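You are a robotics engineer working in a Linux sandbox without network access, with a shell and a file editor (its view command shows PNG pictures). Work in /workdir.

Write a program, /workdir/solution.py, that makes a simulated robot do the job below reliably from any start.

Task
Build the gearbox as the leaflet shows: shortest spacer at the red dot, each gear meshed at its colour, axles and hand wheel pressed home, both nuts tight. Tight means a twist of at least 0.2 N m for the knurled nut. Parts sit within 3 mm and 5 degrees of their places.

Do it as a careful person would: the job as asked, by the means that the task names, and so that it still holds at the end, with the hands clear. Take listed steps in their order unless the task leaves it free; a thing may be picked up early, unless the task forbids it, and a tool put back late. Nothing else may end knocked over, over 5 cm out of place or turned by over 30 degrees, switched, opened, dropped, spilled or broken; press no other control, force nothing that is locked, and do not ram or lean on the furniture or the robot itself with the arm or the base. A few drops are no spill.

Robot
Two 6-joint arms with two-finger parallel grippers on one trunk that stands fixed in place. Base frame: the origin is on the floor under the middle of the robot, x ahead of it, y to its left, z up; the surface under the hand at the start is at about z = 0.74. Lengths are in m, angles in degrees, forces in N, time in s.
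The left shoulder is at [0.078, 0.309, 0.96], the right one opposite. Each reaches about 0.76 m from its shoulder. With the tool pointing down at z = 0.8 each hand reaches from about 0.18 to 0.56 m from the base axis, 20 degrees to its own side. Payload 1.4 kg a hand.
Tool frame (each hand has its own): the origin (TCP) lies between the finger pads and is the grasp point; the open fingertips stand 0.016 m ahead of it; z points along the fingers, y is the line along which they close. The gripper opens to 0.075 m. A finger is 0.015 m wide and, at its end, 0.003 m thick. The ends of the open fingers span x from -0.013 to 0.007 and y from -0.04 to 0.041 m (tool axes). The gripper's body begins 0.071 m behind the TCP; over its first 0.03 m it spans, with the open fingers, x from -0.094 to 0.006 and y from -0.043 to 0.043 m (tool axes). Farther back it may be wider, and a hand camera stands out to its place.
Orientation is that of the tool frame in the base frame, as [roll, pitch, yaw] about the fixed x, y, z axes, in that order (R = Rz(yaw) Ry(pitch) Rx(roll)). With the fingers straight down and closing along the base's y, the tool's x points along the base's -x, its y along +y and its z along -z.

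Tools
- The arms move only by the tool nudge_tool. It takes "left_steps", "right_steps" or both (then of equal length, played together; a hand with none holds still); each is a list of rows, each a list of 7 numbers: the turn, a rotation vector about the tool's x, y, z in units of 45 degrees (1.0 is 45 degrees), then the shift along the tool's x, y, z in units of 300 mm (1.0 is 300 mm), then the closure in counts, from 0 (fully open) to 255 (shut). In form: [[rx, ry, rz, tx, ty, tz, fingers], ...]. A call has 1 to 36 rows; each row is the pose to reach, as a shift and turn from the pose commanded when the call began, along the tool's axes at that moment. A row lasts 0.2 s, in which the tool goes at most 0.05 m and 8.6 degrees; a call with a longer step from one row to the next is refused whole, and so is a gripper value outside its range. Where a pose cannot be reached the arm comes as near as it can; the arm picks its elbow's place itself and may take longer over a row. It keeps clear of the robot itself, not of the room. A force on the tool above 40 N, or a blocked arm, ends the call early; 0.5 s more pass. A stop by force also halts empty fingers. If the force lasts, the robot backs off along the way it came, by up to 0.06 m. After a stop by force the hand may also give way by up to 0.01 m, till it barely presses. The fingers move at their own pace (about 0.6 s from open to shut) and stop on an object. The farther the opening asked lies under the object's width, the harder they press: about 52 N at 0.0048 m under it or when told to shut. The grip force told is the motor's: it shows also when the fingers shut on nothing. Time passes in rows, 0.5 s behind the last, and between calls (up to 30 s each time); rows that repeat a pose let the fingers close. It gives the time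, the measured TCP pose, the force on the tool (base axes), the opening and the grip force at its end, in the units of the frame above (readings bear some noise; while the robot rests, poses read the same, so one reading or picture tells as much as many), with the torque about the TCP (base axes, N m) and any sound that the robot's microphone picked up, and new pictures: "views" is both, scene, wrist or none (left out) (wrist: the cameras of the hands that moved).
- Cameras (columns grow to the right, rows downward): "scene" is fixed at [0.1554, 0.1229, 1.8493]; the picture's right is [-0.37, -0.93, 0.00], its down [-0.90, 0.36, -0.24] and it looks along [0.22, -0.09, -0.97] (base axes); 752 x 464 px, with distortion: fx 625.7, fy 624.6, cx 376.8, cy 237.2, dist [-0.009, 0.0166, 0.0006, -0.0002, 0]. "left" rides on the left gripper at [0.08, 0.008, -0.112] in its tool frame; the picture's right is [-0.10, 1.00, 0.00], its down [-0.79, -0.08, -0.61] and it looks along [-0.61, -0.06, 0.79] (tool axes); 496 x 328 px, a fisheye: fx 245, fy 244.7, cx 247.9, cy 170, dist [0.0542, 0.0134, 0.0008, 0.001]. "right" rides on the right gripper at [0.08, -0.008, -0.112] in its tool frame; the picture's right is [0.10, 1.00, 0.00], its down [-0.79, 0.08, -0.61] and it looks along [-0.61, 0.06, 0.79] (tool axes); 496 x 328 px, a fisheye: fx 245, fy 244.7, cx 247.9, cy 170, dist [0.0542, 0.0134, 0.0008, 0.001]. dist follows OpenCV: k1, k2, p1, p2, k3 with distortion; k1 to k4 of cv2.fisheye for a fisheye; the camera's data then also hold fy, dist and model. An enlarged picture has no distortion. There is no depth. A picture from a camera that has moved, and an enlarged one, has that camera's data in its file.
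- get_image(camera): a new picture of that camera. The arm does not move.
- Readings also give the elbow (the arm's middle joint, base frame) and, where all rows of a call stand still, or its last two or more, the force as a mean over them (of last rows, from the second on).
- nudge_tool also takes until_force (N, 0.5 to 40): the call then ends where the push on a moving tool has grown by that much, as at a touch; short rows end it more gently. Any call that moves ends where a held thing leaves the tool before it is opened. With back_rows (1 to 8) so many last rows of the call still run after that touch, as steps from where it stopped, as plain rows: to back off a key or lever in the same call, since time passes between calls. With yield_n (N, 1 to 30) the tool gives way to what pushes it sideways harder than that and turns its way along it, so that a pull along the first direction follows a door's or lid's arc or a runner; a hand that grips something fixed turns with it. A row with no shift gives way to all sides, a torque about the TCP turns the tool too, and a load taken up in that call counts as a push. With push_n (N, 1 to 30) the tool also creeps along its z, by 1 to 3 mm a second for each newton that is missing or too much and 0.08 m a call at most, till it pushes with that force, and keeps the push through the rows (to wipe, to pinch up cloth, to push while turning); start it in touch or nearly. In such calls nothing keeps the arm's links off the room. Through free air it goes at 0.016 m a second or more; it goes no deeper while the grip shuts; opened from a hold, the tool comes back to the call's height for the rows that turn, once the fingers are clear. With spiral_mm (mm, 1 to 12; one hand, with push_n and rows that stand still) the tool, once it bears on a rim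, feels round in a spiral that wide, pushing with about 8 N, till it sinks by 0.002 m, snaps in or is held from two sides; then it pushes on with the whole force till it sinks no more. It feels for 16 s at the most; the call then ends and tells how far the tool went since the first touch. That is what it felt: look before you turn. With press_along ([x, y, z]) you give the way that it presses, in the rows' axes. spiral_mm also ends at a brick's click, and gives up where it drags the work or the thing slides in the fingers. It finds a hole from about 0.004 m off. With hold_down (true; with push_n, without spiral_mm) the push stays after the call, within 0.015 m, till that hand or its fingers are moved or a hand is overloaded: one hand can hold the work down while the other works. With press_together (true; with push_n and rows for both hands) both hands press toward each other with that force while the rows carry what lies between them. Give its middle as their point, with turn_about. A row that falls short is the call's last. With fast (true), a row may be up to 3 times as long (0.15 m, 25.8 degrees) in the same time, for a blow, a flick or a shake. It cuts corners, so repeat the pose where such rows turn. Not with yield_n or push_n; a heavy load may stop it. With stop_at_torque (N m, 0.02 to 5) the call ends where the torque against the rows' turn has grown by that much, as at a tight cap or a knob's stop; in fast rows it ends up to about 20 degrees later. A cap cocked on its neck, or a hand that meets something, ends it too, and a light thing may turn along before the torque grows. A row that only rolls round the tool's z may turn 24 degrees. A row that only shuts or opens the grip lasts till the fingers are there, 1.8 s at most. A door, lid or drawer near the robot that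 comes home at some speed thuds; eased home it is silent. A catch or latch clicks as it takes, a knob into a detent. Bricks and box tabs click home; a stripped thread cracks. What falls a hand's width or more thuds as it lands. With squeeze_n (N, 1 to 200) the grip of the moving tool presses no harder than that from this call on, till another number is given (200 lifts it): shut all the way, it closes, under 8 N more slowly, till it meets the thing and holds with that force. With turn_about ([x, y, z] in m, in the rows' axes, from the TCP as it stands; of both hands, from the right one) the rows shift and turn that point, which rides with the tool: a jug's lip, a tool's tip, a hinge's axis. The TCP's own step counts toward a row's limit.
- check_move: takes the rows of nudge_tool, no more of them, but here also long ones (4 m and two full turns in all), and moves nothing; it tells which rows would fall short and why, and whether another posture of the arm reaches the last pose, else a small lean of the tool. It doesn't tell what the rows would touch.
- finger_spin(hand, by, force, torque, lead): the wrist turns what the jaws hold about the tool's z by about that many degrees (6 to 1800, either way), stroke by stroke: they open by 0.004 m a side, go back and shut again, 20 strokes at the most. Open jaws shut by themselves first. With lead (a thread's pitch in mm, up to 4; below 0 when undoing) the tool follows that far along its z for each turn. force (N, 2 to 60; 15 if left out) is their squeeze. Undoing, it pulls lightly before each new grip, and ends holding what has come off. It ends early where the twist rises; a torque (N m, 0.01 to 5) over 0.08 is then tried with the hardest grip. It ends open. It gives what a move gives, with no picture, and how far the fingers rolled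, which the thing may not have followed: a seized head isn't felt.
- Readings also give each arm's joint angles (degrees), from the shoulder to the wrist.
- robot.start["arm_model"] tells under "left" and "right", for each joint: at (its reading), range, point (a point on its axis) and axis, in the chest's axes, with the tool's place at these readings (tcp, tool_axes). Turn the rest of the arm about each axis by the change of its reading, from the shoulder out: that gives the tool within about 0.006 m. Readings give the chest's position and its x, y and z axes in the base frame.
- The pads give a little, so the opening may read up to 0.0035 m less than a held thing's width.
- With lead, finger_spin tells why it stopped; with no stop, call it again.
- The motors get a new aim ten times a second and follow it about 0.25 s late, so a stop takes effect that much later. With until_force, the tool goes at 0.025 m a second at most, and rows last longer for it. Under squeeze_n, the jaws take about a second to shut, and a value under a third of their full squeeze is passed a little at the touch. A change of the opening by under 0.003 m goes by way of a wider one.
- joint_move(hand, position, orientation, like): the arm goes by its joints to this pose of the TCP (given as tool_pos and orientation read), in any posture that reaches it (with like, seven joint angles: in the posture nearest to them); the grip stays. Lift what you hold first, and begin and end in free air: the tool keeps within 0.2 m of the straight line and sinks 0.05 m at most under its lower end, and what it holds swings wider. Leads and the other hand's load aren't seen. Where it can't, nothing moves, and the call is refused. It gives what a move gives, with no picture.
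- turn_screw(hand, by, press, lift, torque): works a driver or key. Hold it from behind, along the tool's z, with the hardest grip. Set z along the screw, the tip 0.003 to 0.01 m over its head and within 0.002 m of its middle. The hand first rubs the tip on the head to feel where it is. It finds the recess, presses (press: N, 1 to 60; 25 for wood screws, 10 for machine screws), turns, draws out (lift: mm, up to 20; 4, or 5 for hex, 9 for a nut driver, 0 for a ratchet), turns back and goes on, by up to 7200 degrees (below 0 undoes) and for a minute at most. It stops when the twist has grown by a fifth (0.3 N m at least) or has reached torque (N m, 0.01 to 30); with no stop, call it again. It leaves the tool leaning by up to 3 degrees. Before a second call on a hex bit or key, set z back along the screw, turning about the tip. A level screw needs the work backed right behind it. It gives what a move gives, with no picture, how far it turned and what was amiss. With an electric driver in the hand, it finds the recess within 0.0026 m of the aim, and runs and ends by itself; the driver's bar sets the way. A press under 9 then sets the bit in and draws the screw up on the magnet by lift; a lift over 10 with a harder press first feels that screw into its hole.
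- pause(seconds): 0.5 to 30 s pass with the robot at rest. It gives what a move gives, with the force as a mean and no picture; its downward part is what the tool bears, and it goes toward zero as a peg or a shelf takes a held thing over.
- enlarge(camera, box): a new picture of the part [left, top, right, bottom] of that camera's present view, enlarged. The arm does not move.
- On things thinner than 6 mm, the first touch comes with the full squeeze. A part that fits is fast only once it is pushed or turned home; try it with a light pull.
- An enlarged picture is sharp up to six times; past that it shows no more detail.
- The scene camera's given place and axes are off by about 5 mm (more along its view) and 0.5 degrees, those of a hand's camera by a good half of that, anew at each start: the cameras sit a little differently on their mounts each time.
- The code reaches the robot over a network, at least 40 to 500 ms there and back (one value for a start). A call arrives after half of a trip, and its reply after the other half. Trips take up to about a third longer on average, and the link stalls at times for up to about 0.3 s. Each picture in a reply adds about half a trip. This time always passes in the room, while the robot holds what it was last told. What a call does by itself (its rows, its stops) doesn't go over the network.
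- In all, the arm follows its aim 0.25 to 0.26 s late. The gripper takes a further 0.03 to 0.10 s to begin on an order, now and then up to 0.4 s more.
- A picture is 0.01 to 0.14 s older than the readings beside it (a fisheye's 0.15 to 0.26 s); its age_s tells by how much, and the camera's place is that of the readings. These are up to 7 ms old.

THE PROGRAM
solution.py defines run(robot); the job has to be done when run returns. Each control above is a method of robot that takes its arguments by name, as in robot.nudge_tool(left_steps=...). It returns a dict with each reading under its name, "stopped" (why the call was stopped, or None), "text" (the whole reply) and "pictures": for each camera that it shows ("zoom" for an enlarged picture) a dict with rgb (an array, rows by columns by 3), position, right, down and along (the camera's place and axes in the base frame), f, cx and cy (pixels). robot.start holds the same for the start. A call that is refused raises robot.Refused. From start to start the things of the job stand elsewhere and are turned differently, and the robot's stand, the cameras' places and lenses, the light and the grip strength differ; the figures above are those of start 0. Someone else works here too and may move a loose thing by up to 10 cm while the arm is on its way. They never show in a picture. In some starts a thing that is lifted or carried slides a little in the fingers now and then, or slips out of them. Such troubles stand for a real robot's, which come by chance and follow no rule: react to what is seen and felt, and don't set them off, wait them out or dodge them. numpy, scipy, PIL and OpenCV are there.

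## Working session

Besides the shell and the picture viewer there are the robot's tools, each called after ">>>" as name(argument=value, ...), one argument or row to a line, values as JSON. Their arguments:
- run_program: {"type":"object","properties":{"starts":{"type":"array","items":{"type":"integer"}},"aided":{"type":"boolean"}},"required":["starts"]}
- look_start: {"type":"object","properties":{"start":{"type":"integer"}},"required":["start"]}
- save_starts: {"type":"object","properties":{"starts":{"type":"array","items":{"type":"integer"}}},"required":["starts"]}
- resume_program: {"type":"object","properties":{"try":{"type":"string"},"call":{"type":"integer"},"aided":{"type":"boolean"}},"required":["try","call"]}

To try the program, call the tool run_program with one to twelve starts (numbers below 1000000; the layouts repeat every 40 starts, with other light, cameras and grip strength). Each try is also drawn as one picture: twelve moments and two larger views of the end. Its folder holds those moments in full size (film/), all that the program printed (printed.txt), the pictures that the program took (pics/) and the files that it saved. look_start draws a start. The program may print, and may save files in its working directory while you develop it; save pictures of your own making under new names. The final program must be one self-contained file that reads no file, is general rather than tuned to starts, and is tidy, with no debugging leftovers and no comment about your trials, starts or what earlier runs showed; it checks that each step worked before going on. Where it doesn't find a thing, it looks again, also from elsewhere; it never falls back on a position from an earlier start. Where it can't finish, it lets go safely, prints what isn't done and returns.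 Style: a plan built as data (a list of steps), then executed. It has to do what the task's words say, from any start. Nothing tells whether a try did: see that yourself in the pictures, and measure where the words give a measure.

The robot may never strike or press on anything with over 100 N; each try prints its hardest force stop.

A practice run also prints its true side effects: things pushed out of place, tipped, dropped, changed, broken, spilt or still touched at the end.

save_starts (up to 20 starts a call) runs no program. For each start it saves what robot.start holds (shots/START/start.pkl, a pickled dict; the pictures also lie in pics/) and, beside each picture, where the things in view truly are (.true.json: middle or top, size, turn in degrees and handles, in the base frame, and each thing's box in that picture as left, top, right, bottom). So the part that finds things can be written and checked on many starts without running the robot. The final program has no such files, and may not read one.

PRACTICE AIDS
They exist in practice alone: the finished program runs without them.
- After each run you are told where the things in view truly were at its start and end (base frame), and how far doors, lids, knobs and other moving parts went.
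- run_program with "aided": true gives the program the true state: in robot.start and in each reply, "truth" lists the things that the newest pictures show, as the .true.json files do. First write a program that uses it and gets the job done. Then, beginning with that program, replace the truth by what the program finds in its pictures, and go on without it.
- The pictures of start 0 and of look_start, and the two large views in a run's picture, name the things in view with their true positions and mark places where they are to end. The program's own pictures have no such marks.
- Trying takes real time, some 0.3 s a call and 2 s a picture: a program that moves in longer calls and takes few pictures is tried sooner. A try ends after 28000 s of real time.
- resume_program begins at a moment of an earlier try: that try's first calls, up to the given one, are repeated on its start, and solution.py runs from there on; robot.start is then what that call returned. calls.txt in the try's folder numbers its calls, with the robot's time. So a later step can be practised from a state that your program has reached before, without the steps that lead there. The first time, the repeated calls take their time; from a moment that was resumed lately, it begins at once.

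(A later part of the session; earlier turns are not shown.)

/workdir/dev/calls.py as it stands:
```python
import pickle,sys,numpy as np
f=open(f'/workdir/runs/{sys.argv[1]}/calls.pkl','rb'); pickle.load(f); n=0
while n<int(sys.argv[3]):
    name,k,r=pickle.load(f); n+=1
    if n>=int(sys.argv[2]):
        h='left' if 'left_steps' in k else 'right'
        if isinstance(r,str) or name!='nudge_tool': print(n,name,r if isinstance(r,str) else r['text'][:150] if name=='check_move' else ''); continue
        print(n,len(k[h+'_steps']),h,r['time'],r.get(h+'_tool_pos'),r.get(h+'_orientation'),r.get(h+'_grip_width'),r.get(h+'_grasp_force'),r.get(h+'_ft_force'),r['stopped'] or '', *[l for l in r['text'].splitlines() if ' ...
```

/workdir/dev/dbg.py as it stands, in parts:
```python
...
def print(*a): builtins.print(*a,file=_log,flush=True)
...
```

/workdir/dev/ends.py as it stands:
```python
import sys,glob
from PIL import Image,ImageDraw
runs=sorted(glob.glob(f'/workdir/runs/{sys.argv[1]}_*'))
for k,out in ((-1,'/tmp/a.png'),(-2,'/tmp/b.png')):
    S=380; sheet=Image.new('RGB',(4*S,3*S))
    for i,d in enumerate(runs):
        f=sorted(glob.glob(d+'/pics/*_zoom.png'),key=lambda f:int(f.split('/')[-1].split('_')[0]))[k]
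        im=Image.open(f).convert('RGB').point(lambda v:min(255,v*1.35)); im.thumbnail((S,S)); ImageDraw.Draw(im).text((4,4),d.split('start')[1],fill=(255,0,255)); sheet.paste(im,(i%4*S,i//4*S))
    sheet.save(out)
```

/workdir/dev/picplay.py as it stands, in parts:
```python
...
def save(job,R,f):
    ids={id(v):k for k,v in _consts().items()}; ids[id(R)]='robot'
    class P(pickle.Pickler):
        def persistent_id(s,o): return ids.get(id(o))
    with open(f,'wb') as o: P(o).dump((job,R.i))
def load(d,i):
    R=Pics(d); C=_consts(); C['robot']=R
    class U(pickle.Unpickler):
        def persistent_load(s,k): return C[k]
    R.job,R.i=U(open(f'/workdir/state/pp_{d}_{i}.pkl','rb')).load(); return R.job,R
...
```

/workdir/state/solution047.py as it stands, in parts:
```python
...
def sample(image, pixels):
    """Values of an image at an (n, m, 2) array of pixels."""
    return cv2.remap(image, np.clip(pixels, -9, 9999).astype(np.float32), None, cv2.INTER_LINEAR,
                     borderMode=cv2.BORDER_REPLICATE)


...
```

```bash
cd /workdir && for r in 046_start323 033_start176 037_start71; do echo $r; python3 dev/calls.py $r 1 2000 2>/dev/null | grep heard | cut -c1-150; done; sed -n '/Looking/p' runs/047_start76366/printed.txt; cat > /tmp/g.py <<'E'
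import glob,json
from PIL import Image,ImageDraw
d='/workdir/runs/047_start76366'
fs=sorted(glob.glob(d+'/pics/*.png'),key=lambda f:int(f.split('/')[-1].split('_')[0]))
wide=[i for i,f in enumerate(fs) if 'zoom' not in f and i>80]; print([fs[i].split('/')[-1] for i in wide])
sel=fs[wide[0]-8:wide[0]]+fs[wide[-1]+1:wide[-1]+8]
S=300; sheet=Image.new('RGB',(5*S,3*S))
for i,f in enumerate(sel):
    im=Image.open(f).convert('RGB').point(lambda v:min(255,v*1.5)); im.thumbnail((S,S)); j=json.load(open(f[:-4]+'.json')); ImageDraw.Draw(im).text((4,4),f.split('/')[-1][:3]+str([round(1000*v) for v in j['position']]),fill=(255,0,255)); sheet.paste(im,(i%5*S,i//5*S))
sheet.save('/tmp/c.png')
E
python3 /tmp/g.py
```

```text
046_start323
117 2 left 254.2 [0.5416, 0.1043, 0.824] [-176.8, 21.7, 162.1] 0.0067 50.0 [-1.4, 0.0, 11.1]  heard: snap
146 2 left 303.4 [0.5382, 0.0632, 0.8226] [-176.4, 26.6, 162.1] 0.0067 49.7 [-2.7, 1.1, 13.3]  heard: snap
186 2 left 370.7 [0.5387, 0.0237, 0.822] [-176.4, 26.3, 162.1] 0.0067 50.1 [-6.7, 3.7, 12.8]  heard: snap
215 2 left 428.8 [0.5366, -0.0174, 0.8228] [-176.1, 31.2, 162.3] 0.0067 50.0 [-0.8, 0.0, 12.7]  heard: snap
783 18 right 1787.6 [0.5319, -0.0198, 0.8571] [179.9, 25.8, -139.0] 0.0418 49.5 [1.8, 0.9, 0.7]  heard: snap
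033_start176
119 10 left 215.9 [0.3867, 0.0126, 0.8217] [179.1, 20.9, 139.5] 0.0067 59.8 [-2.7, 3.6, 14.8]  heard: snap
144 8 left 257.4 [0.4261, 0.0013, 0.8252] [178.8, 21.3, 139.6] 0.0064 60.4 [-1.7, 0.8, 10.5]  heard: snap
169 2 left 294.0 [0.4624, -0.0129, 0.8226] [178.8, 21.2, 139.4] 0.0066 60.2 [-1.8, 1.9, 12.4]  heard: snap
194 2 left 331.4 [0.5013, -0.0243, 0.8243] [178.9, 26.1, 149.6] 0.0066 60.0 [-2.9, 1.7, 10.6]  heard: snap
741 18 right 1451.5 [0.5026, -0.0277, 0.8548] [178.5, 19.5, -151.4] 0.0421 59.3 [-1.9, -1.5, 0.4]  heard: snap
037_start71
116 2 left 232.5 [0.484, 0.0229, 0.8214] [-177.7, 20.1, 152.3] 0.0068 51.2 [-2.8, 0.1, 12.3]  heard: snap
153 10 left 290.9 [0.4511, 0.0449, 0.8224] [-177.7, 20.3, 152.6] 0.0067 51.2 [-2.1, 1.3, 9.8]  heard: snap
178 10 left 327.6 [0.4154, 0.0644, 0.8225] [-177.7, 20.0, 152.3] 0.0067 50.5 [-1.6, 0.9, 11.8]  heard: snap
203 10 left 364.9 [0.3807, 0.086, 0.8212] [-177.8, 20.3, 142.2] 0.0067 51.1 [-2.3, 2.3, 16.2]  heard: snap
770 18 right 1611.0 [0.3886, 0.0835, 0.8552] [-177.1, 20.4, -160.2] 0.0418 50.8 [2.3, 4.2, 1.6]  heard: snap
Looking again, since the 36 mm spacer is not in the fingers.
['327_left.png', '329_left.png', '332_left.png', '334_left.png', '336_left.png', '338_left.png', '340_left.png', '343_right.png', '345_right.png', '347_right.png', '349_right.png', '351_right.png', '354_right.png', '356_right.png']
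```

View /tmp/c.png

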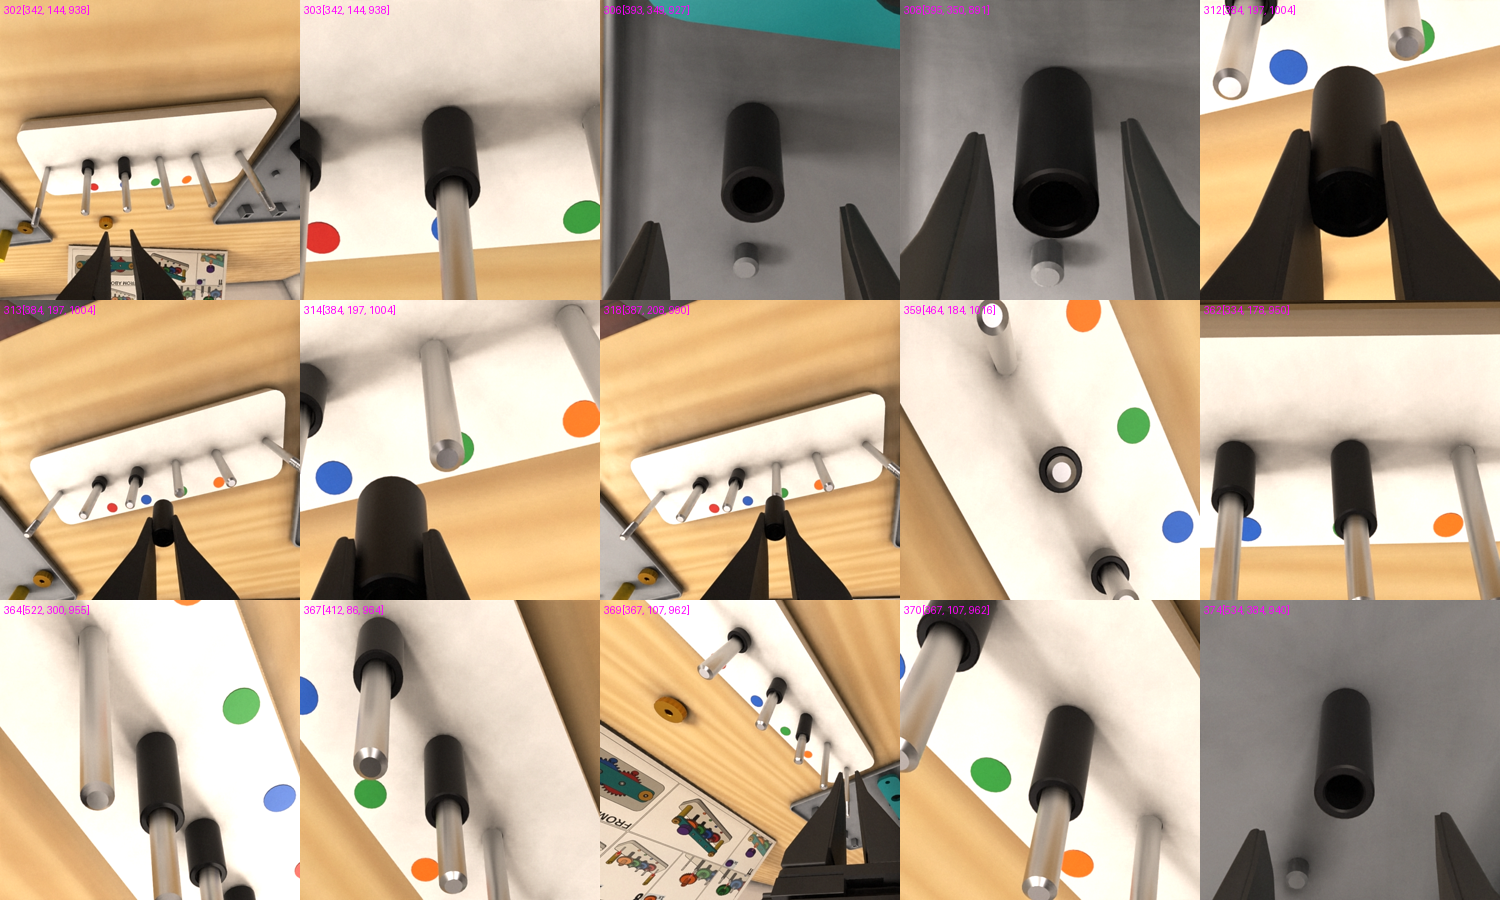

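```bash
cd /workdir; cat > /tmp/g.py <<'E'
import glob,json
from PIL import Image,ImageDraw
S=300; sheet=Image.new('RGB',(3*S,2*S))
for r,n in enumerate((31070,41459)):
    fs=sorted(glob.glob(f'/workdir/runs/047_start{n}/pics/*.png'),key=lambda f:int(f.split('/')[-1].split('_')[0]))
    wide=[i for i,f in enumerate(fs) if 'zoom' not in f and i>80]
    for i,f in enumerate([fs[wide[0]-1]]+fs[wide[-1]+1:wide[-1]+3]):
        im=Image.open(f).convert('RGB').point(lambda v:min(255,v*1.5)); im.thumbnail((S,S)); j=json.load(open(f[:-4]+'.json')); ImageDraw.Draw(im).text((4,4),f'{n} '+str([round(1000*v) for v in j['position']]),fill=(255,0,255)); sheet.paste(im,(i*S,r*S))
sheet.save('/tmp/c.png')
E
python3 /tmp/g.py; cmp solution.py state/solution047.py; python3 -c "
import random; L=random.sample([0,7,9,10,11,12,15,16,17,20,22,24,25,26,29,31,32,35],11)+[34]; print([40*random.randrange(10,2000)+l for l in L],L)"
```

```text
[61731, 33055, 8904, 10905, 68902, 12780, 28930, 55767, 43896, 24832, 26586, 2274] [11, 15, 24, 25, 22, 20, 10, 7, 16, 32, 26, 34]
```

View /tmp/c.png

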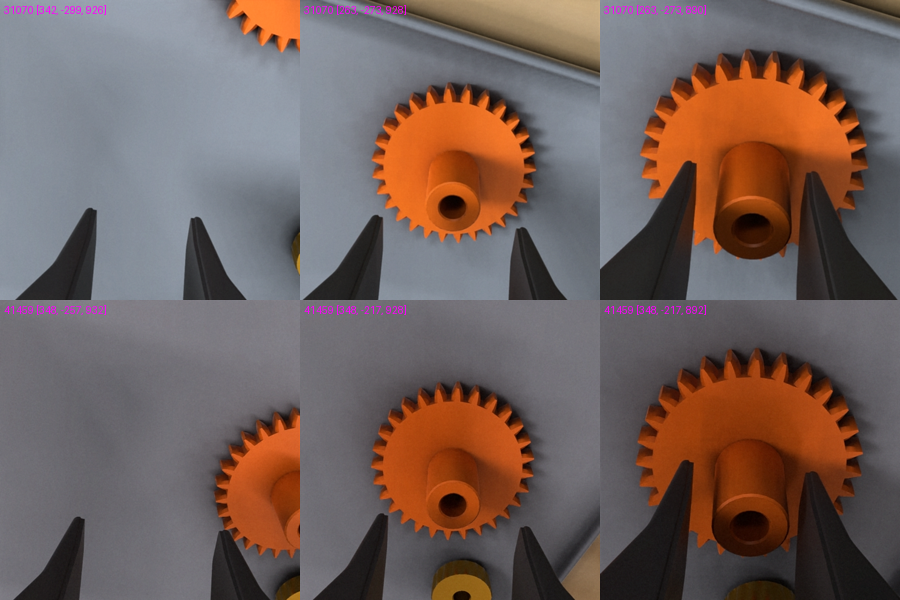

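>>> run_program(
  starts=[61731,33055,8904,10905,68902,12780,28930,55767,43896,24832,26586,2274],
)

```text
start 61731: the program ran to its end; ended at 1803 s after 779 calls; force stops 0; side effects: none; picture: runs/048_start61731/film.png
truly, at the start (base frame, m): gearbox base middle [0.484, 0.079, 0.792], turned 12.0 degrees; shortest spacer middle [0.428, 0.297, 0.75], turned -102.0 degrees; red gearbox gear middle [0.395, -0.277, 0.755], turned -90.0 degrees; short spacer middle [0.448, 0.447, 0.756], turned 37.0 degrees; blue gearbox gear middle [0.47, -0.357, 0.755], turned -90.0 degrees; long spacer middle [0.467, 0.268, 0.762], turned 157.0 degrees; green gearbox gear middle [0.4, -0.062, 0.751], turned 175.0 degrees; longest spacer middle [0.431, 0.356, 0.768], turned 141.0 degrees; orange gearbox gear middle [0.47, -0.272, 0.761], turned -90.0 degrees; gearbox pillar middle [0.601, -0.061, 0.771], turned -127.0 degrees; gearbox pillar middle [0.368, -0.204, 0.775], turned 61.0 degrees; gearbox bridge middle [0.38, 0.369, 0.759], turned -98.0 degrees; steel axle middle [0.544, 0.428, 0.788], turned -98.0 degrees; steel axle middle [0.536, 0.373, 0.788], turned -98.0 degrees; steel axle middle [0.529, 0.319, 0.788], turned -98.0 degrees; steel axle middle [0.522, 0.264, 0.788], turned -98.0 degrees
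truly, at the end (base frame, m): gearbox base middle [0.482, 0.088, 0.792], turned 15.0 degrees; shortest spacer middle [0.424, 0.072, 0.768], turned -90.0 degrees; red gearbox gear middle [0.424, 0.072, 0.785], turned -79.0 degrees; short spacer middle [0.463, 0.082, 0.774], turned -65.0 degrees; blue gearbox gear middle [0.463, 0.082, 0.797], turned -48.0 degrees; long spacer middle [0.501, 0.093, 0.78], turned 161.0 degrees; green gearbox gear middle [0.501, 0.093, 0.809], turned -148.0 degrees; longest spacer middle [0.541, 0.104, 0.786], turned 124.0 degrees; orange gearbox gear middle [0.542, 0.104, 0.827], turned -45.0 degrees; gearbox pillar middle [0.586, 0.116, 0.793], turned -152.0 degrees; gearbox pillar middle [0.378, 0.059, 0.793], turned -153.0 degrees; gearbox bridge middle [0.482, 0.087, 0.827], turned 15.0 degrees; steel axle middle [0.541, 0.104, 0.79], turned -124.0 degrees; steel axle middle [0.424, 0.072, 0.79], turned -123.0 degrees; steel axle middle [0.463, 0.082, 0.79], turned -104.0 degrees; steel axle middle [0.502, 0.093, 0.79], turned -104.0 degrees
The gearbox is built.

start 33055: the program ran to its end; ended at 1681 s after 833 calls; force stops 0; side effects: none; picture: runs/048_start33055/film.png
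truly, at the start (base frame, m): gearbox base middle [0.488, 0.078, 0.792], turned -5.0 degrees; shortest spacer middle [0.481, 0.23, 0.75], turned -70.0 degrees; red gearbox gear middle [0.45, -0.28, 0.755], turned -58.0 degrees; short spacer middle [0.584, 0.46, 0.752], turned -43.0 degrees; blue gearbox gear middle [0.533, -0.393, 0.755], turned -95.0 degrees; long spacer middle [0.548, 0.193, 0.762], turned 7.0 degrees; green gearbox gear middle [0.467, -0.049, 0.751], turned 154.0 degrees; longest spacer middle [0.546, 0.337, 0.768], turned 146.0 degrees; orange gearbox gear middle [0.54, -0.308, 0.761], turned -95.0 degrees; gearbox pillar middle [0.524, -0.175, 0.771], turned 40.0 degrees; gearbox pillar middle [0.382, -0.353, 0.771], turned -168.0 degrees; gearbox bridge middle [0.436, 0.284, 0.759], turned -88.0 degrees; steel axle middle [0.588, 0.368, 0.788], turned -88.0 degrees; steel axle middle [0.59, 0.313, 0.788], turned -88.0 degrees; steel axle middle [0.591, 0.258, 0.788], turned -88.0 degrees; steel axle middle [0.593, 0.204, 0.788], turned -88.0 degrees
truly, at the end (base frame, m): gearbox base middle [0.49, 0.086, 0.792], turned -1.0 degrees; red gearbox gear middle [0.43, 0.087, 0.785], turned -58.0 degrees; short spacer middle [0.469, 0.086, 0.774], turned -73.0 degrees; blue gearbox gear middle [0.469, 0.087, 0.797], turned -53.0 degrees; long spacer middle [0.51, 0.086, 0.78], turned -9.0 degrees; green gearbox gear middle [0.51, 0.086, 0.809], turned 176.0 degrees; longest spacer middle [0.551, 0.085, 0.786], turned 126.0 degrees; orange gearbox gear middle [0.552, 0.085, 0.827], turned -40.0 degrees; gearbox pillar middle [0.598, 0.083, 0.793], turned 86.0 degrees; gearbox pillar middle [0.381, 0.088, 0.793], turned -104.0 degrees;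 gearbox bridge middle [0.49, 0.085, 0.827], turned -1.0 degrees; steel axle middle [0.47, 0.086, 0.79], turned -114.0 degrees; steel axle middle [0.429, 0.087, 0.79], turned -114.0 degrees; steel axle middle [0.51, 0.085, 0.79], turned -105.0 degrees; knurled nut middle [0.382, 0.088, 0.836], turned 46.0 degrees; knurled nut middle [0.598, 0.084, 0.836], turned 109.0 degrees
Looking again, since the nut slipped out of the fingers.
The gearbox is built.

start 8904: the program ran to its end; ended at 1639 s after 767 calls; force stops 0; side effects: none; picture: runs/048_start8904/film.png
truly, at the start (base frame, m): gearbox base middle [0.28, -0.011, 0.792], turned -104.0 degrees; shortest spacer middle [0.384, 0.223, 0.75], turned 90.0 degrees; red gearbox gear middle [0.296, -0.287, 0.755], turned -90.0 degrees; short spacer middle [0.419, 0.388, 0.756], turned 137.0 degrees; blue gearbox gear middle [0.487, -0.464, 0.751], turned 104.0 degrees; long spacer middle [0.315, 0.144, 0.758], turned -165.0 degrees; green gearbox gear middle [0.296, -0.207, 0.755], turned -90.0 degrees; longest spacer middle [0.35, 0.281, 0.768], turned 170.0 degrees; orange gearbox gear middle [0.371, -0.282, 0.761], turned -90.0 degrees; gearbox pillar middle [0.224, -0.298, 0.771], turned -56.0 degrees; gearbox pillar middle [0.648, -0.345, 0.771], turned 109.0 degrees; gearbox bridge middle [0.299, 0.295, 0.759], turned -92.0 degrees; steel axle middle [0.457, 0.369, 0.788], turned -92.0 degrees; steel axle middle [0.455, 0.314, 0.788], turned -92.0 degrees; steel axle middle [0.453, 0.259, 0.788], turned -92.0 degrees; steel axle middle [0.45, 0.204, 0.788], turned -92.0 degrees
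truly, at the end (base frame, m): gearbox base middle [0.279, -0.011, 0.792], turned -104.0 degrees; red gearbox gear middle [0.293, 0.048, 0.785], turned -42.0 degrees; blue gearbox gear middle [0.284, 0.009, 0.797], turned 180.0 degrees; green gearbox gear middle [0.275, -0.031, 0.809], turned -30.0 degrees; orange gearbox gear middle [0.266, -0.07, 0.827], turned -45.0 degrees; gearbox pillar middle [0.254, -0.116, 0.793], turned -66.0 degrees; gearbox pillar middle [0.304, 0.094, 0.793], turned 169.0 degrees; gearbox bridge middle [0.28, -0.012, 0.827], turned -104.0 degrees; steel axle middle [0.293, 0.048, 0.79], turned -143.0 degrees; steel axle middle [0.284, 0.008, 0.79], turned -133.0 degrees; steel axle middle [0.274, -0.031, 0.79], turned -163.0 degrees; knurled nut middle [0.305, 0.094, 0.836], turned 68.0 degrees; knurled nut middle [0.254, -0.116, 0.836], turned 6.0 degrees; hand wheel middle [0.266, -0.07, 0.842], turned 134.0 degrees; gearbox fittings tray middle [0.371, -0.287, 0.748], turned -90.0 degrees; gearbox parts tray middle [0.369, 0.292, 0.752], turned -92.0 degrees
Looking again, since no pillar is to be seen.
The gearbox is built.

start 10905: the program ran to its end; ended at 1797 s after 780 calls; force stops 0; side effects: none; picture: runs/048_start10905/film.png
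truly, at the start (base frame, m): gearbox base middle [0.379, -0.005, 0.792], turned 52.0 degrees; shortest spacer middle [0.325, 0.272, 0.75], turned -159.0 degrees; red gearbox gear middle [0.296, -0.287, 0.755], turned -90.0 degrees; short spacer middle [0.31, 0.392, 0.756], turned -180.0 degrees; blue gearbox gear middle [0.417, -0.372, 0.755], turned 140.0 degrees; long spacer middle [0.399, 0.224, 0.762], turned -174.0 degrees; green gearbox gear middle [0.296, -0.207, 0.755], turned -90.0 degrees; longest spacer middle [0.406, 0.35, 0.768], turned 96.0 degrees; orange gearbox gear middle [0.371, -0.282, 0.761], turned -90.0 degrees; gearbox pillar middle [0.647, -0.348, 0.771], turned -14.0 degrees; gearbox pillar middle [0.385, -0.484, 0.771], turned 57.0 degrees; gearbox bridge middle [0.285, 0.275, 0.759], turned -82.0 degrees; steel axle middle [0.427, 0.376, 0.788], turned -82.0 degrees; steel axle middle [0.435, 0.322, 0.788], turned -82.0 degrees; steel axle middle [0.443, 0.267, 0.788], turned -82.0 degrees; steel axle middle [0.451, 0.213, 0.788], turned -82.0 degrees
truly, at the end (base frame, m): gearbox base middle [0.379, -0.004, 0.792], turned 52.0 degrees; red gearbox gear middle [0.341, -0.052, 0.785], turned -55.0 degrees; short spacer middle [0.366, -0.02, 0.774], turned 92.0 degrees; blue gearbox gear middle [0.366, -0.02, 0.797], turned -148.0 degrees; long spacer middle [0.391, 0.011, 0.78], turned 158.0 degrees; green gearbox gear middle [0.391, 0.012, 0.809], turned -146.0 degrees; longest spacer middle [0.416, 0.043, 0.786], turned 45.0 degrees; orange gearbox gear middle [0.417, 0.044, 0.827], turned -45.0 degrees; gearbox pillar middle [0.312, -0.089, 0.793], turned 126.0 degrees; gearbox bridge middle [0.379, -0.003, 0.827], turned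 52.0 degrees; steel axle middle [0.341, -0.052, 0.79], turned -142.0 degrees; steel axle middle [0.366, -0.02, 0.79], turned -133.0 degrees; steel axle middle [0.416, 0.044, 0.79], turned -113.0 degrees; steel axle middle [0.391, 0.011, 0.79], turned -113.0 degrees; knurled nut middle [0.312, -0.089, 0.836], turned -109.0 degrees; knurled nut middle [0.445, 0.081, 0.836], turned -166.0 degrees
Looking again, since the green gear is not where it was.
The gearbox is built.

start 68902: the program ran to its end; ended at 1615 s after 812 calls; force stops 0; side effects: none; picture: runs/048_start68902/film.png
truly, at the start (base frame, m): gearbox base middle [0.442, 0.102, 0.792], turned -95.0 degrees; shortest spacer middle [0.435, 0.353, 0.75], turned -87.0 degrees; red gearbox gear middle [0.358, -0.179, 0.755], turned -88.0 degrees; short spacer middle [0.375, 0.555, 0.752], turned 17.0 degrees; blue gearbox gear middle [0.397, -0.359, 0.751], turned -178.0 degrees; long spacer middle [0.406, 0.283, 0.762], turned 36.0 degrees; green gearbox gear middle [0.355, -0.099, 0.755], turned -88.0 degrees; longest spacer middle [0.435, 0.386, 0.768], turned -14.0 degrees; orange gearbox gear middle [0.504, -0.224, 0.761], turned 130.0 degrees; gearbox pillar middle [0.42, -0.261, 0.775], turned -84.0 degrees; gearbox pillar middle [0.588, -0.139, 0.771], turned 2.0 degrees; gearbox bridge middle [0.349, 0.379, 0.759], turned -87.0 degrees; steel axle middle [0.5, 0.466, 0.788], turned -87.0 degrees; steel axle middle [0.503, 0.411, 0.788], turned -87.0 degrees; steel axle middle [0.505, 0.356, 0.788], turned -87.0 degrees; steel axle middle [0.508, 0.301, 0.788], turned -87.0 degrees
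truly, at the end (base frame, m): gearbox base middle [0.443, 0.101, 0.792], turned -96.0 degrees; shortest spacer middle [0.449, 0.161, 0.768], turned -137.0 degrees; red gearbox gear middle [0.449, 0.161, 0.785], turned -124.0 degrees; short spacer middle [0.445, 0.121, 0.774], turned -65.0 degrees; blue gearbox gear middle [0.446, 0.121, 0.797], turned -96.0 degrees; long spacer middle [0.441, 0.081, 0.78], turned 44.0 degrees; green gearbox gear middle [0.442, 0.081, 0.809], turned -134.0 degrees; longest spacer middle [0.437, 0.042, 0.786], turned -124.0 degrees; orange gearbox gear middle [0.437, 0.042, 0.827], turned 177.0 degrees; gearbox pillar middle [0.455, 0.209, 0.793], turned -34.0 degrees; gearbox pillar middle [0.433, -0.007, 0.793], turned 53.0 degrees; gearbox bridge middle [0.444, 0.102, 0.827], turned -96.0 degrees; steel axle middle [0.449, 0.161, 0.79], turned -127.0 degrees; steel axle middle [0.441, 0.081, 0.79], turned -128.0 degrees; steel axle middle [0.437, 0.041, 0.79], turned -128.0 degrees; steel axle middle [0.445, 0.121, 0.79], turned -118.0 degrees
Looking again, since the 24 mm spacer is not where it was.
The gearbox is built.

start 12780: the program ran to its end; ended at 1874 s after 803 calls; force stops 0; side effects: none; picture: runs/048_start12780/film.png
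truly, at the start (base frame, m): gearbox base middle [0.412, -0.018, 0.792], turned -132.0 degrees; shortest spacer middle [0.406, 0.24, 0.75], turned -86.0 degrees; red gearbox gear middle [0.335, -0.3, 0.755], turned -90.0 degrees; short spacer middle [0.413, 0.363, 0.756], turned -84.0 degrees; blue gearbox gear middle [0.422, -0.391, 0.755], turned 37.0 degrees; long spacer middle [0.376, 0.217, 0.762], turned -102.0 degrees; green gearbox gear middle [0.32, -0.209, 0.755], turned -166.0 degrees; longest spacer middle [0.426, 0.304, 0.768], turned 133.0 degrees; orange gearbox gear middle [0.41, -0.295, 0.761], turned -90.0 degrees; gearbox pillar middle [0.559, -0.19, 0.771], turned -124.0 degrees; gearbox pillar middle [0.304, -0.462, 0.771], turned 171.0 degrees; gearbox bridge middle [0.319, 0.264, 0.759], turned -86.0 degrees; steel axle middle [0.468, 0.354, 0.788], turned -86.0 degrees; steel axle middle [0.472, 0.3, 0.788], turned -86.0 degrees; steel axle middle [0.476, 0.245, 0.788], turned -86.0 degrees; steel axle middle [0.479, 0.19, 0.788], turned -86.0 degrees
truly, at the end (base frame, m): gearbox base middle [0.412, -0.018, 0.792], turned -132.0 degrees; red gearbox gear middle [0.453, 0.027, 0.785], turned -63.0 degrees; short spacer middle [0.426, -0.003, 0.774], turned -145.0 degrees; blue gearbox gear middle [0.426, -0.003, 0.797], turned 83.0 degrees; long spacer middle [0.398, -0.033, 0.78], turned -132.0 degrees; green gearbox gear middle [0.399, -0.033, 0.809], turned -122.0 degrees; longest spacer middle [0.371, -0.062, 0.786], turned 86.0 degrees; orange gearbox gear middle [0.371, -0.063, 0.827], turned -58.0 degrees; gearbox pillar middle [0.486, 0.062, 0.793], turned -94.0 degrees; gearbox pillar middle [0.339, -0.098, 0.793], turned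 -110.0 degrees; gearbox bridge middle [0.412, -0.018, 0.827], turned -133.0 degrees; steel axle middle [0.399, -0.033, 0.79], turned -136.0 degrees; steel axle middle [0.453, 0.027, 0.79], turned -116.0 degrees; steel axle middle [0.426, -0.003, 0.79], turned -107.0 degrees; knurled nut middle [0.485, 0.062, 0.836], turned -97.0 degrees; knurled nut middle [0.34, -0.098, 0.836], turned 169.0 degrees
Looking again, since the bridge is not in the fingers.
The gearbox is built.

start 28930: the program ran to its end; ended at 1618 s after 735 calls; force stops 0; side effects: none; picture: runs/048_start28930/film.png
truly, at the start (base frame, m): gearbox base middle [0.372, 0.056, 0.792], turned -55.0 degrees; shortest spacer middle [0.366, 0.293, 0.75], turned -66.0 degrees; red gearbox gear middle [0.324, -0.286, 0.755], turned -154.0 degrees; short spacer middle [0.366, 0.526, 0.752], turned -79.0 degrees; blue gearbox gear middle [0.448, -0.427, 0.751], turned 53.0 degrees; long spacer middle [0.406, 0.256, 0.762], turned -90.0 degrees; green gearbox gear middle [0.341, -0.14, 0.755], turned -92.0 degrees; longest spacer middle [0.417, 0.356, 0.768], turned 4.0 degrees; orange gearbox gear middle [0.413, -0.218, 0.761], turned -92.0 degrees; gearbox pillar middle [0.402, -0.277, 0.775], turned 94.0 degrees; gearbox pillar middle [0.664, -0.255, 0.771], turned 68.0 degrees; gearbox bridge middle [0.322, 0.342, 0.759], turned -90.0 degrees; steel axle middle [0.477, 0.421, 0.788], turned -90.0 degrees; steel axle middle [0.477, 0.366, 0.788], turned -90.0 degrees; steel axle middle [0.477, 0.311, 0.788], turned -90.0 degrees; steel axle middle [0.476, 0.256, 0.788], turned -90.0 degrees
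truly, at the end (base frame, m): gearbox base middle [0.372, 0.056, 0.792], turned -55.0 degrees; shortest spacer middle [0.337, 0.105, 0.768], turned -117.0 degrees; red gearbox gear middle [0.337, 0.106, 0.785], turned -57.0 degrees; short spacer middle [0.36, 0.073, 0.774], turned -68.0 degrees; blue gearbox gear middle [0.36, 0.073, 0.797], turned 178.0 degrees; long spacer middle [0.383, 0.04, 0.78], turned -70.0 degrees; green gearbox gear middle [0.383, 0.039, 0.809], turned -157.0 degrees; longest spacer middle [0.406, 0.006, 0.786], turned -116.0 degrees; orange gearbox gear middle [0.407, 0.006, 0.827], turned -165.0 degrees; gearbox pillar middle [0.31, 0.145, 0.793], turned 151.0 degrees; gearbox pillar middle [0.433, -0.032, 0.793], turned 166.0 degrees; gearbox bridge middle [0.372, 0.056, 0.827], turned -55.0 degrees; steel axle middle [0.383, 0.039, 0.79], turned -150.0 degrees; steel axle middle [0.337, 0.105, 0.79], turned -140.0 degrees; steel axle middle [0.36, 0.072, 0.79], turned -130.0 degrees; steel axle middle [0.406, 0.006, 0.79], turned -120.0 degrees
The gearbox is built.

start 55767: the program ran to its end; ended at 1547 s after 760 calls; force stops 0; side effects: none; picture: runs/048_start55767/film.png
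truly, at the start (base frame, m): gearbox base middle [0.424, 0.113, 0.792], turned 21.0 degrees; shortest spacer middle [0.485, 0.364, 0.75], turned -88.0 degrees; red gearbox gear middle [0.396, -0.137, 0.755], turned -90.0 degrees; short spacer middle [0.441, 0.471, 0.756], turned 91.0 degrees; blue gearbox gear middle [0.449, -0.309, 0.751], turned 112.0 degrees; long spacer middle [0.525, 0.334, 0.762], turned -21.0 degrees; green gearbox gear middle [0.396, -0.057, 0.755], turned -90.0 degrees; longest spacer middle [0.453, 0.403, 0.768], turned -38.0 degrees; orange gearbox gear middle [0.471, -0.132, 0.761], turned -90.0 degrees; gearbox pillar middle [0.586, 0.04, 0.771], turned 36.0 degrees; gearbox pillar middle [0.311, -0.092, 0.771], turned -48.0 degrees; gearbox bridge middle [0.399, 0.391, 0.759], turned -88.0 degrees; steel axle middle [0.552, 0.475, 0.788], turned -88.0 degrees; steel axle middle [0.553, 0.42, 0.788], turned -88.0 degrees; steel axle middle [0.555, 0.365, 0.788], turned -88.0 degrees; steel axle middle [0.556, 0.31, 0.788], turned -88.0 degrees
truly, at the end (base frame, m): gearbox base middle [0.425, 0.114, 0.792], turned 22.0 degrees; shortest spacer middle [0.369, 0.091, 0.768], turned -68.0 degrees; red gearbox gear middle [0.369, 0.092, 0.785], turned -115.0 degrees; short spacer middle [0.406, 0.107, 0.774], turned -3.0 degrees; blue gearbox gear middle [0.406, 0.107, 0.797], turned 144.0 degrees; long spacer middle [0.443, 0.122, 0.78], turned -119.0 degrees; green gearbox gear middle [0.444, 0.122, 0.809], turned -173.0 degrees; longest spacer middle [0.482, 0.137, 0.786], turned -161.0 degrees; orange gearbox gear middle [0.482, 0.137, 0.827], turned -61.0 degrees; gearbox pillar middle [0.525, 0.154, 0.793], turned 77.0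 degrees; gearbox pillar middle [0.325, 0.074, 0.793], turned -87.0 degrees; gearbox bridge middle [0.425, 0.115, 0.827], turned 22.0 degrees; steel axle middle [0.369, 0.091, 0.79], turned -147.0 degrees; steel axle middle [0.482, 0.137, 0.79], turned -138.0 degrees; steel axle middle [0.406, 0.106, 0.79], turned -137.0 degrees; steel axle middle [0.444, 0.121, 0.79], turned -98.0 degrees
The gearbox is built.

start 43896: the program ran to its end; ended at 1515 s after 737 calls; force stops 0; side effects: none; picture: runs/048_start43896/film.png
truly, at the start (base frame, m): gearbox base middle [0.446, -0.005, 0.792], turned -18.0 degrees; shortest spacer middle [0.437, 0.234, 0.75], turned 91.0 degrees; red gearbox gear middle [0.396, -0.287, 0.755], turned -90.0 degrees; short spacer middle [0.401, 0.455, 0.752], turned -107.0 degrees; blue gearbox gear middle [0.432, -0.37, 0.755], turned -120.0 degrees; long spacer middle [0.461, 0.178, 0.762], turned 146.0 degrees; green gearbox gear middle [0.396, -0.207, 0.755], turned -90.0 degrees; longest spacer middle [0.471, 0.269, 0.768], turned -91.0 degrees; orange gearbox gear middle [0.471, -0.282, 0.761], turned -90.0 degrees; gearbox pillar middle [0.471, -0.475, 0.771], turned -134.0 degrees; gearbox pillar middle [0.529, -0.354, 0.775], turned -75.0 degrees; gearbox bridge middle [0.385, 0.246, 0.759], turned -91.0 degrees; steel axle middle [0.542, 0.322, 0.788], turned -91.0 degrees; steel axle middle [0.541, 0.267, 0.788], turned -91.0 degrees; steel axle middle [0.54, 0.212, 0.788], turned -91.0 degrees; steel axle middle [0.538, 0.157, 0.788], turned -91.0 degrees
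truly, at the end (base frame, m): gearbox base middle [0.441, -0.012, 0.792], turned -23.0 degrees; shortest spacer middle [0.386, 0.011, 0.768], turned 7.0 degrees; red gearbox gear middle [0.386, 0.011, 0.785], turned -130.0 degrees; short spacer middle [0.423, -0.005, 0.774], turned -71.0 degrees; blue gearbox gear middle [0.423, -0.004, 0.797], turned -118.0 degrees; long spacer middle [0.46, -0.019, 0.78], turned 100.0 degrees; green gearbox gear middle [0.46, -0.02, 0.809], turned -83.0 degrees; longest spacer middle [0.498, -0.035, 0.786], turned -175.0 degrees; orange gearbox gear middle [0.498, -0.035, 0.827], turned -100.0 degrees; gearbox pillar middle [0.342, 0.029, 0.793], turned -69.0 degrees; gearbox pillar middle [0.541, -0.054, 0.793], turned -70.0 degrees; gearbox bridge middle [0.441, -0.011, 0.827], turned -23.0 degrees; steel axle middle [0.423, -0.005, 0.79], turned -136.0 degrees; steel axle middle [0.498, -0.035, 0.79], turned -116.0 degrees; steel axle middle [0.386, 0.011, 0.79], turned -126.0 degrees; steel axle middle [0.46, -0.02, 0.79], turned -116.0 degrees
The gearbox is built.

start 24832: the program ran to its end; ended at 1586 s after 740 calls; force stops 0; side effects: none; picture: runs/048_start24832/film.png
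truly, at the start (base frame, m): gearbox base middle [0.409, 0.024, 0.792], turned 22.0 degrees; shortest spacer middle [0.409, 0.221, 0.75], turned 23.0 degrees; red gearbox gear middle [0.343, -0.284, 0.755], turned -90.0 degrees; short spacer middle [0.44, 0.419, 0.752], turned -23.0 degrees; blue gearbox gear middle [0.418, -0.364, 0.755], turned -90.0 degrees; long spacer middle [0.417, 0.169, 0.762], turned -179.0 degrees; green gearbox gear middle [0.342, -0.204, 0.755], turned -90.0 degrees; longest spacer middle [0.408, 0.299, 0.768], turned -93.0 degrees; orange gearbox gear middle [0.418, -0.279, 0.761], turned -90.0 degrees; gearbox pillar middle [0.254, -0.227, 0.771], turned -29.0 degrees; gearbox pillar middle [0.595, -0.272, 0.771], turned 64.0 degrees; gearbox bridge middle [0.322, 0.278, 0.759], turned -93.0 degrees; steel axle middle [0.481, 0.35, 0.788], turned -93.0 degrees; steel axle middle [0.478, 0.296, 0.788], turned -93.0 degrees; steel axle middle [0.475, 0.241, 0.788], turned -93.0 degrees; steel axle middle [0.473, 0.186, 0.788], turned -93.0 degrees
truly, at the end (base frame, m): gearbox base middle [0.409, 0.026, 0.792], turned 23.0 degrees; shortest spacer middle [0.354, 0.003, 0.768], turned 14.0 degrees; red gearbox gear middle [0.353, 0.003, 0.785], turned -54.0 degrees; short spacer middle [0.391, 0.018, 0.774], turned -122.0 degrees; blue gearbox gear middle [0.391, 0.018, 0.797], turned -61.0 degrees; long spacer middle [0.428, 0.033, 0.78], turned 113.0 degrees; green gearbox gear middle [0.428, 0.033, 0.809], turned -173.0 degrees; longest spacer middle [0.466, 0.049, 0.786], turned -22.0 degrees; orange gearbox gear middle [0.466, 0.05, 0.827], turned -88.0 degrees; gearbox pillar middle [0.309, -0.016, 0.793], turned -17.0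 degrees; gearbox pillar middle [0.509, 0.067, 0.793], turned 98.0 degrees; gearbox bridge middle [0.41, 0.026, 0.827], turned 22.0 degrees; steel axle middle [0.428, 0.033, 0.79], turned -142.0 degrees; steel axle middle [0.354, 0.002, 0.79], turned -142.0 degrees; steel axle middle [0.391, 0.018, 0.79], turned -122.0 degrees; steel axle middle [0.466, 0.049, 0.79], turned -113.0 degrees
The gearbox is built.

start 26586: the program ran to its end; ended at 1680 s after 829 calls; force stops 0; side effects: none; picture: runs/048_start26586/film.png
truly, at the start (base frame, m): gearbox base middle [0.519, 0.117, 0.792], turned 53.0 degrees; red gearbox gear middle [0.396, -0.187, 0.755], turned -90.0 degrees; short spacer middle [0.543, 0.579, 0.752], turned -61.0 degrees; blue gearbox gear middle [0.471, -0.267, 0.755], turned -90.0 degrees; long spacer middle [0.45, 0.307, 0.762], turned -113.0 degrees; green gearbox gear middle [0.339, 0.081, 0.751], turned 6.0 degrees; longest spacer middle [0.464, 0.417, 0.768], turned -87.0 degrees; orange gearbox gear middle [0.492, -0.146, 0.761], turned 111.0 degrees; gearbox pillar middle [0.503, -0.36, 0.771], turned -61.0 degrees; gearbox pillar middle [0.393, -0.339, 0.771], turned -114.0 degrees; gearbox bridge middle [0.401, 0.383, 0.759], turned -90.0 degrees; steel axle middle [0.556, 0.463, 0.788], turned -90.0 degrees; steel axle middle [0.556, 0.408, 0.788], turned -90.0 degrees; steel axle middle [0.556, 0.353, 0.788], turned -90.0 degrees; steel axle middle [0.556, 0.298, 0.788], turned -90.0 degrees; knurled nut middle [0.431, -0.038, 0.746], turned 95.0 degrees
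truly, at the end (base frame, m): gearbox base middle [0.516, 0.12, 0.792], turned 55.0 degrees; red gearbox gear middle [0.481, 0.07, 0.785], turned -62.0 degrees; blue gearbox gear middle [0.505, 0.103, 0.797], turned -51.0 degrees; long spacer middle [0.528, 0.136, 0.78], turned -170.0 degrees; green gearbox gear middle [0.528, 0.136, 0.809], turned 24.0 degrees; longest spacer middle [0.552, 0.17, 0.786], turned -107.0 degrees; orange gearbox gear middle [0.552, 0.17, 0.827], turned -125.0 degrees; gearbox pillar middle [0.579, 0.208, 0.793], turned 100.0 degrees; gearbox pillar middle [0.454, 0.031, 0.793], turned -64.0 degrees; gearbox bridge middle [0.516, 0.12, 0.827], turned 55.0 degrees; steel axle middle [0.505, 0.103, 0.79], turned -128.0 degrees; steel axle middle [0.528, 0.136, 0.79], turned -119.0 degrees; steel axle middle [0.482, 0.07, 0.79], turned -118.0 degrees; knurled nut middle [0.454, 0.031, 0.836], turned 119.0 degrees; knurled nut middle [0.578, 0.208, 0.836], turned 34.0 degrees; hand wheel middle [0.552, 0.17, 0.842], turned -158.0 degrees
Looking again, since the orange gear is not where it was.
The gearbox is built.

start 2274: the program ran to its end; ended at 1881 s after 938 calls; force stops 0; side effects: none; picture: runs/048_start2274/film.png
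truly, at the start (base frame, m): gearbox base middle [0.462, -0.04, 0.792], turned -83.0 degrees; shortest spacer middle [0.338, 0.204, 0.75], turned -171.0 degrees; red gearbox gear middle [0.294, -0.318, 0.755], turned -87.0 degrees; short spacer middle [0.353, 0.312, 0.756], turned 123.0 degrees; blue gearbox gear middle [0.373, -0.395, 0.755], turned -87.0 degrees; long spacer middle [0.356, 0.084, 0.746], turned 143.0 degrees; green gearbox gear middle [0.295, -0.226, 0.755], turned -32.0 degrees; longest spacer middle [0.403, 0.281, 0.768], turned -8.0 degrees; orange gearbox gear middle [0.369, -0.31, 0.761], turned -87.0 degrees; gearbox pillar middle [0.26, -0.017, 0.771], turned 144.0 degrees; gearbox pillar middle [0.407, -0.477, 0.771], turned 50.0 degrees; gearbox bridge middle [0.301, 0.235, 0.759], turned -91.0 degrees; steel axle middle [0.458, 0.312, 0.788], turned -91.0 degrees; steel axle middle [0.456, 0.257, 0.788], turned -91.0 degrees; steel axle middle [0.455, 0.202, 0.788], turned -91.0 degrees; steel axle middle [0.454, 0.147, 0.788], turned -91.0 degrees
truly, at the end (base frame, m): gearbox base middle [0.464, -0.04, 0.792], turned -83.0 degrees; shortest spacer middle [0.456, 0.02, 0.768], turned 124.0 degrees; red gearbox gear middle [0.456, 0.02, 0.785], turned 35.0 degrees; short spacer middle [0.461, -0.02, 0.774], turned 62.0 degrees; blue gearbox gear middle [0.461, -0.02, 0.797], turned -158.0 degrees; long spacer middle [0.466, -0.06, 0.78], turned -128.0 degrees; green gearbox gear middle [0.466, -0.06, 0.809], turned -130.0 degrees; longest spacer middle [0.472, -0.1, 0.786], turned -29.0 degrees; orange gearbox gear middle [0.472, -0.101, 0.827], turned -136.0 degrees; gearbox pillar middle [0.45, 0.067, 0.793], turned -106.0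 degrees; gearbox pillar middle [0.476, -0.147, 0.793], turned -11.0 degrees; gearbox bridge middle [0.463, -0.041, 0.827], turned -83.0 degrees; steel axle middle [0.461, -0.02, 0.79], turned -152.0 degrees; steel axle middle [0.456, 0.02, 0.79], turned -131.0 degrees; steel axle middle [0.466, -0.06, 0.79], turned -152.0 degrees; steel axle middle [0.471, -0.1, 0.79], turned -72.0 degrees
Looking again, since the 12 mm spacer is not where it was.
Looking again, since no 36 mm spacer is to be seen.
Looking again, since no 36 mm spacer is to be seen.
The gearbox is built.
```

```bash
cd /workdir; python3 dev/ends.py 048; cp /tmp/a.png /tmp/a48.png; cat > /tmp/g.py <<'E'
import glob,json
from PIL import Image,ImageDraw
S=250; sheet=Image.new('RGB',(6*S,4*S))
for r,n in enumerate((33055,12780)):
    fs=sorted(glob.glob(f'/workdir/runs/048_start{n}/pics/*.png'),key=lambda f:int(f.split('/')[-1].split('_')[0]))
    wide=[i for i,f in enumerate(fs) if 'zoom' not in f and i>80]
    for i,f in enumerate(fs[wide[0]-5:wide[0]]+fs[wide[-1]+1:wide[-1]+8]):
        im=Image.open(f).convert('RGB').point(lambda v:min(255,v*1.4)); im.thumbnail((S,S)); j=json.load(open(f[:-4]+'.json')); ImageDraw.Draw(im).text((4,4),f'{n} '+('before ' if i<5 else 'after ')+str([round(1000*v) for v in j['position']]),fill=(255,0,255)); sheet.paste(im,(i%6*S,(2*r+i//6)*S))
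sheet.save('/tmp/c.png')
E
python3 /tmp/g.py; cmp solution.py state/solution047.py && cmp solution.py runs/048_start2274/solution.py && echo unchanged
```

```text
unchanged
```

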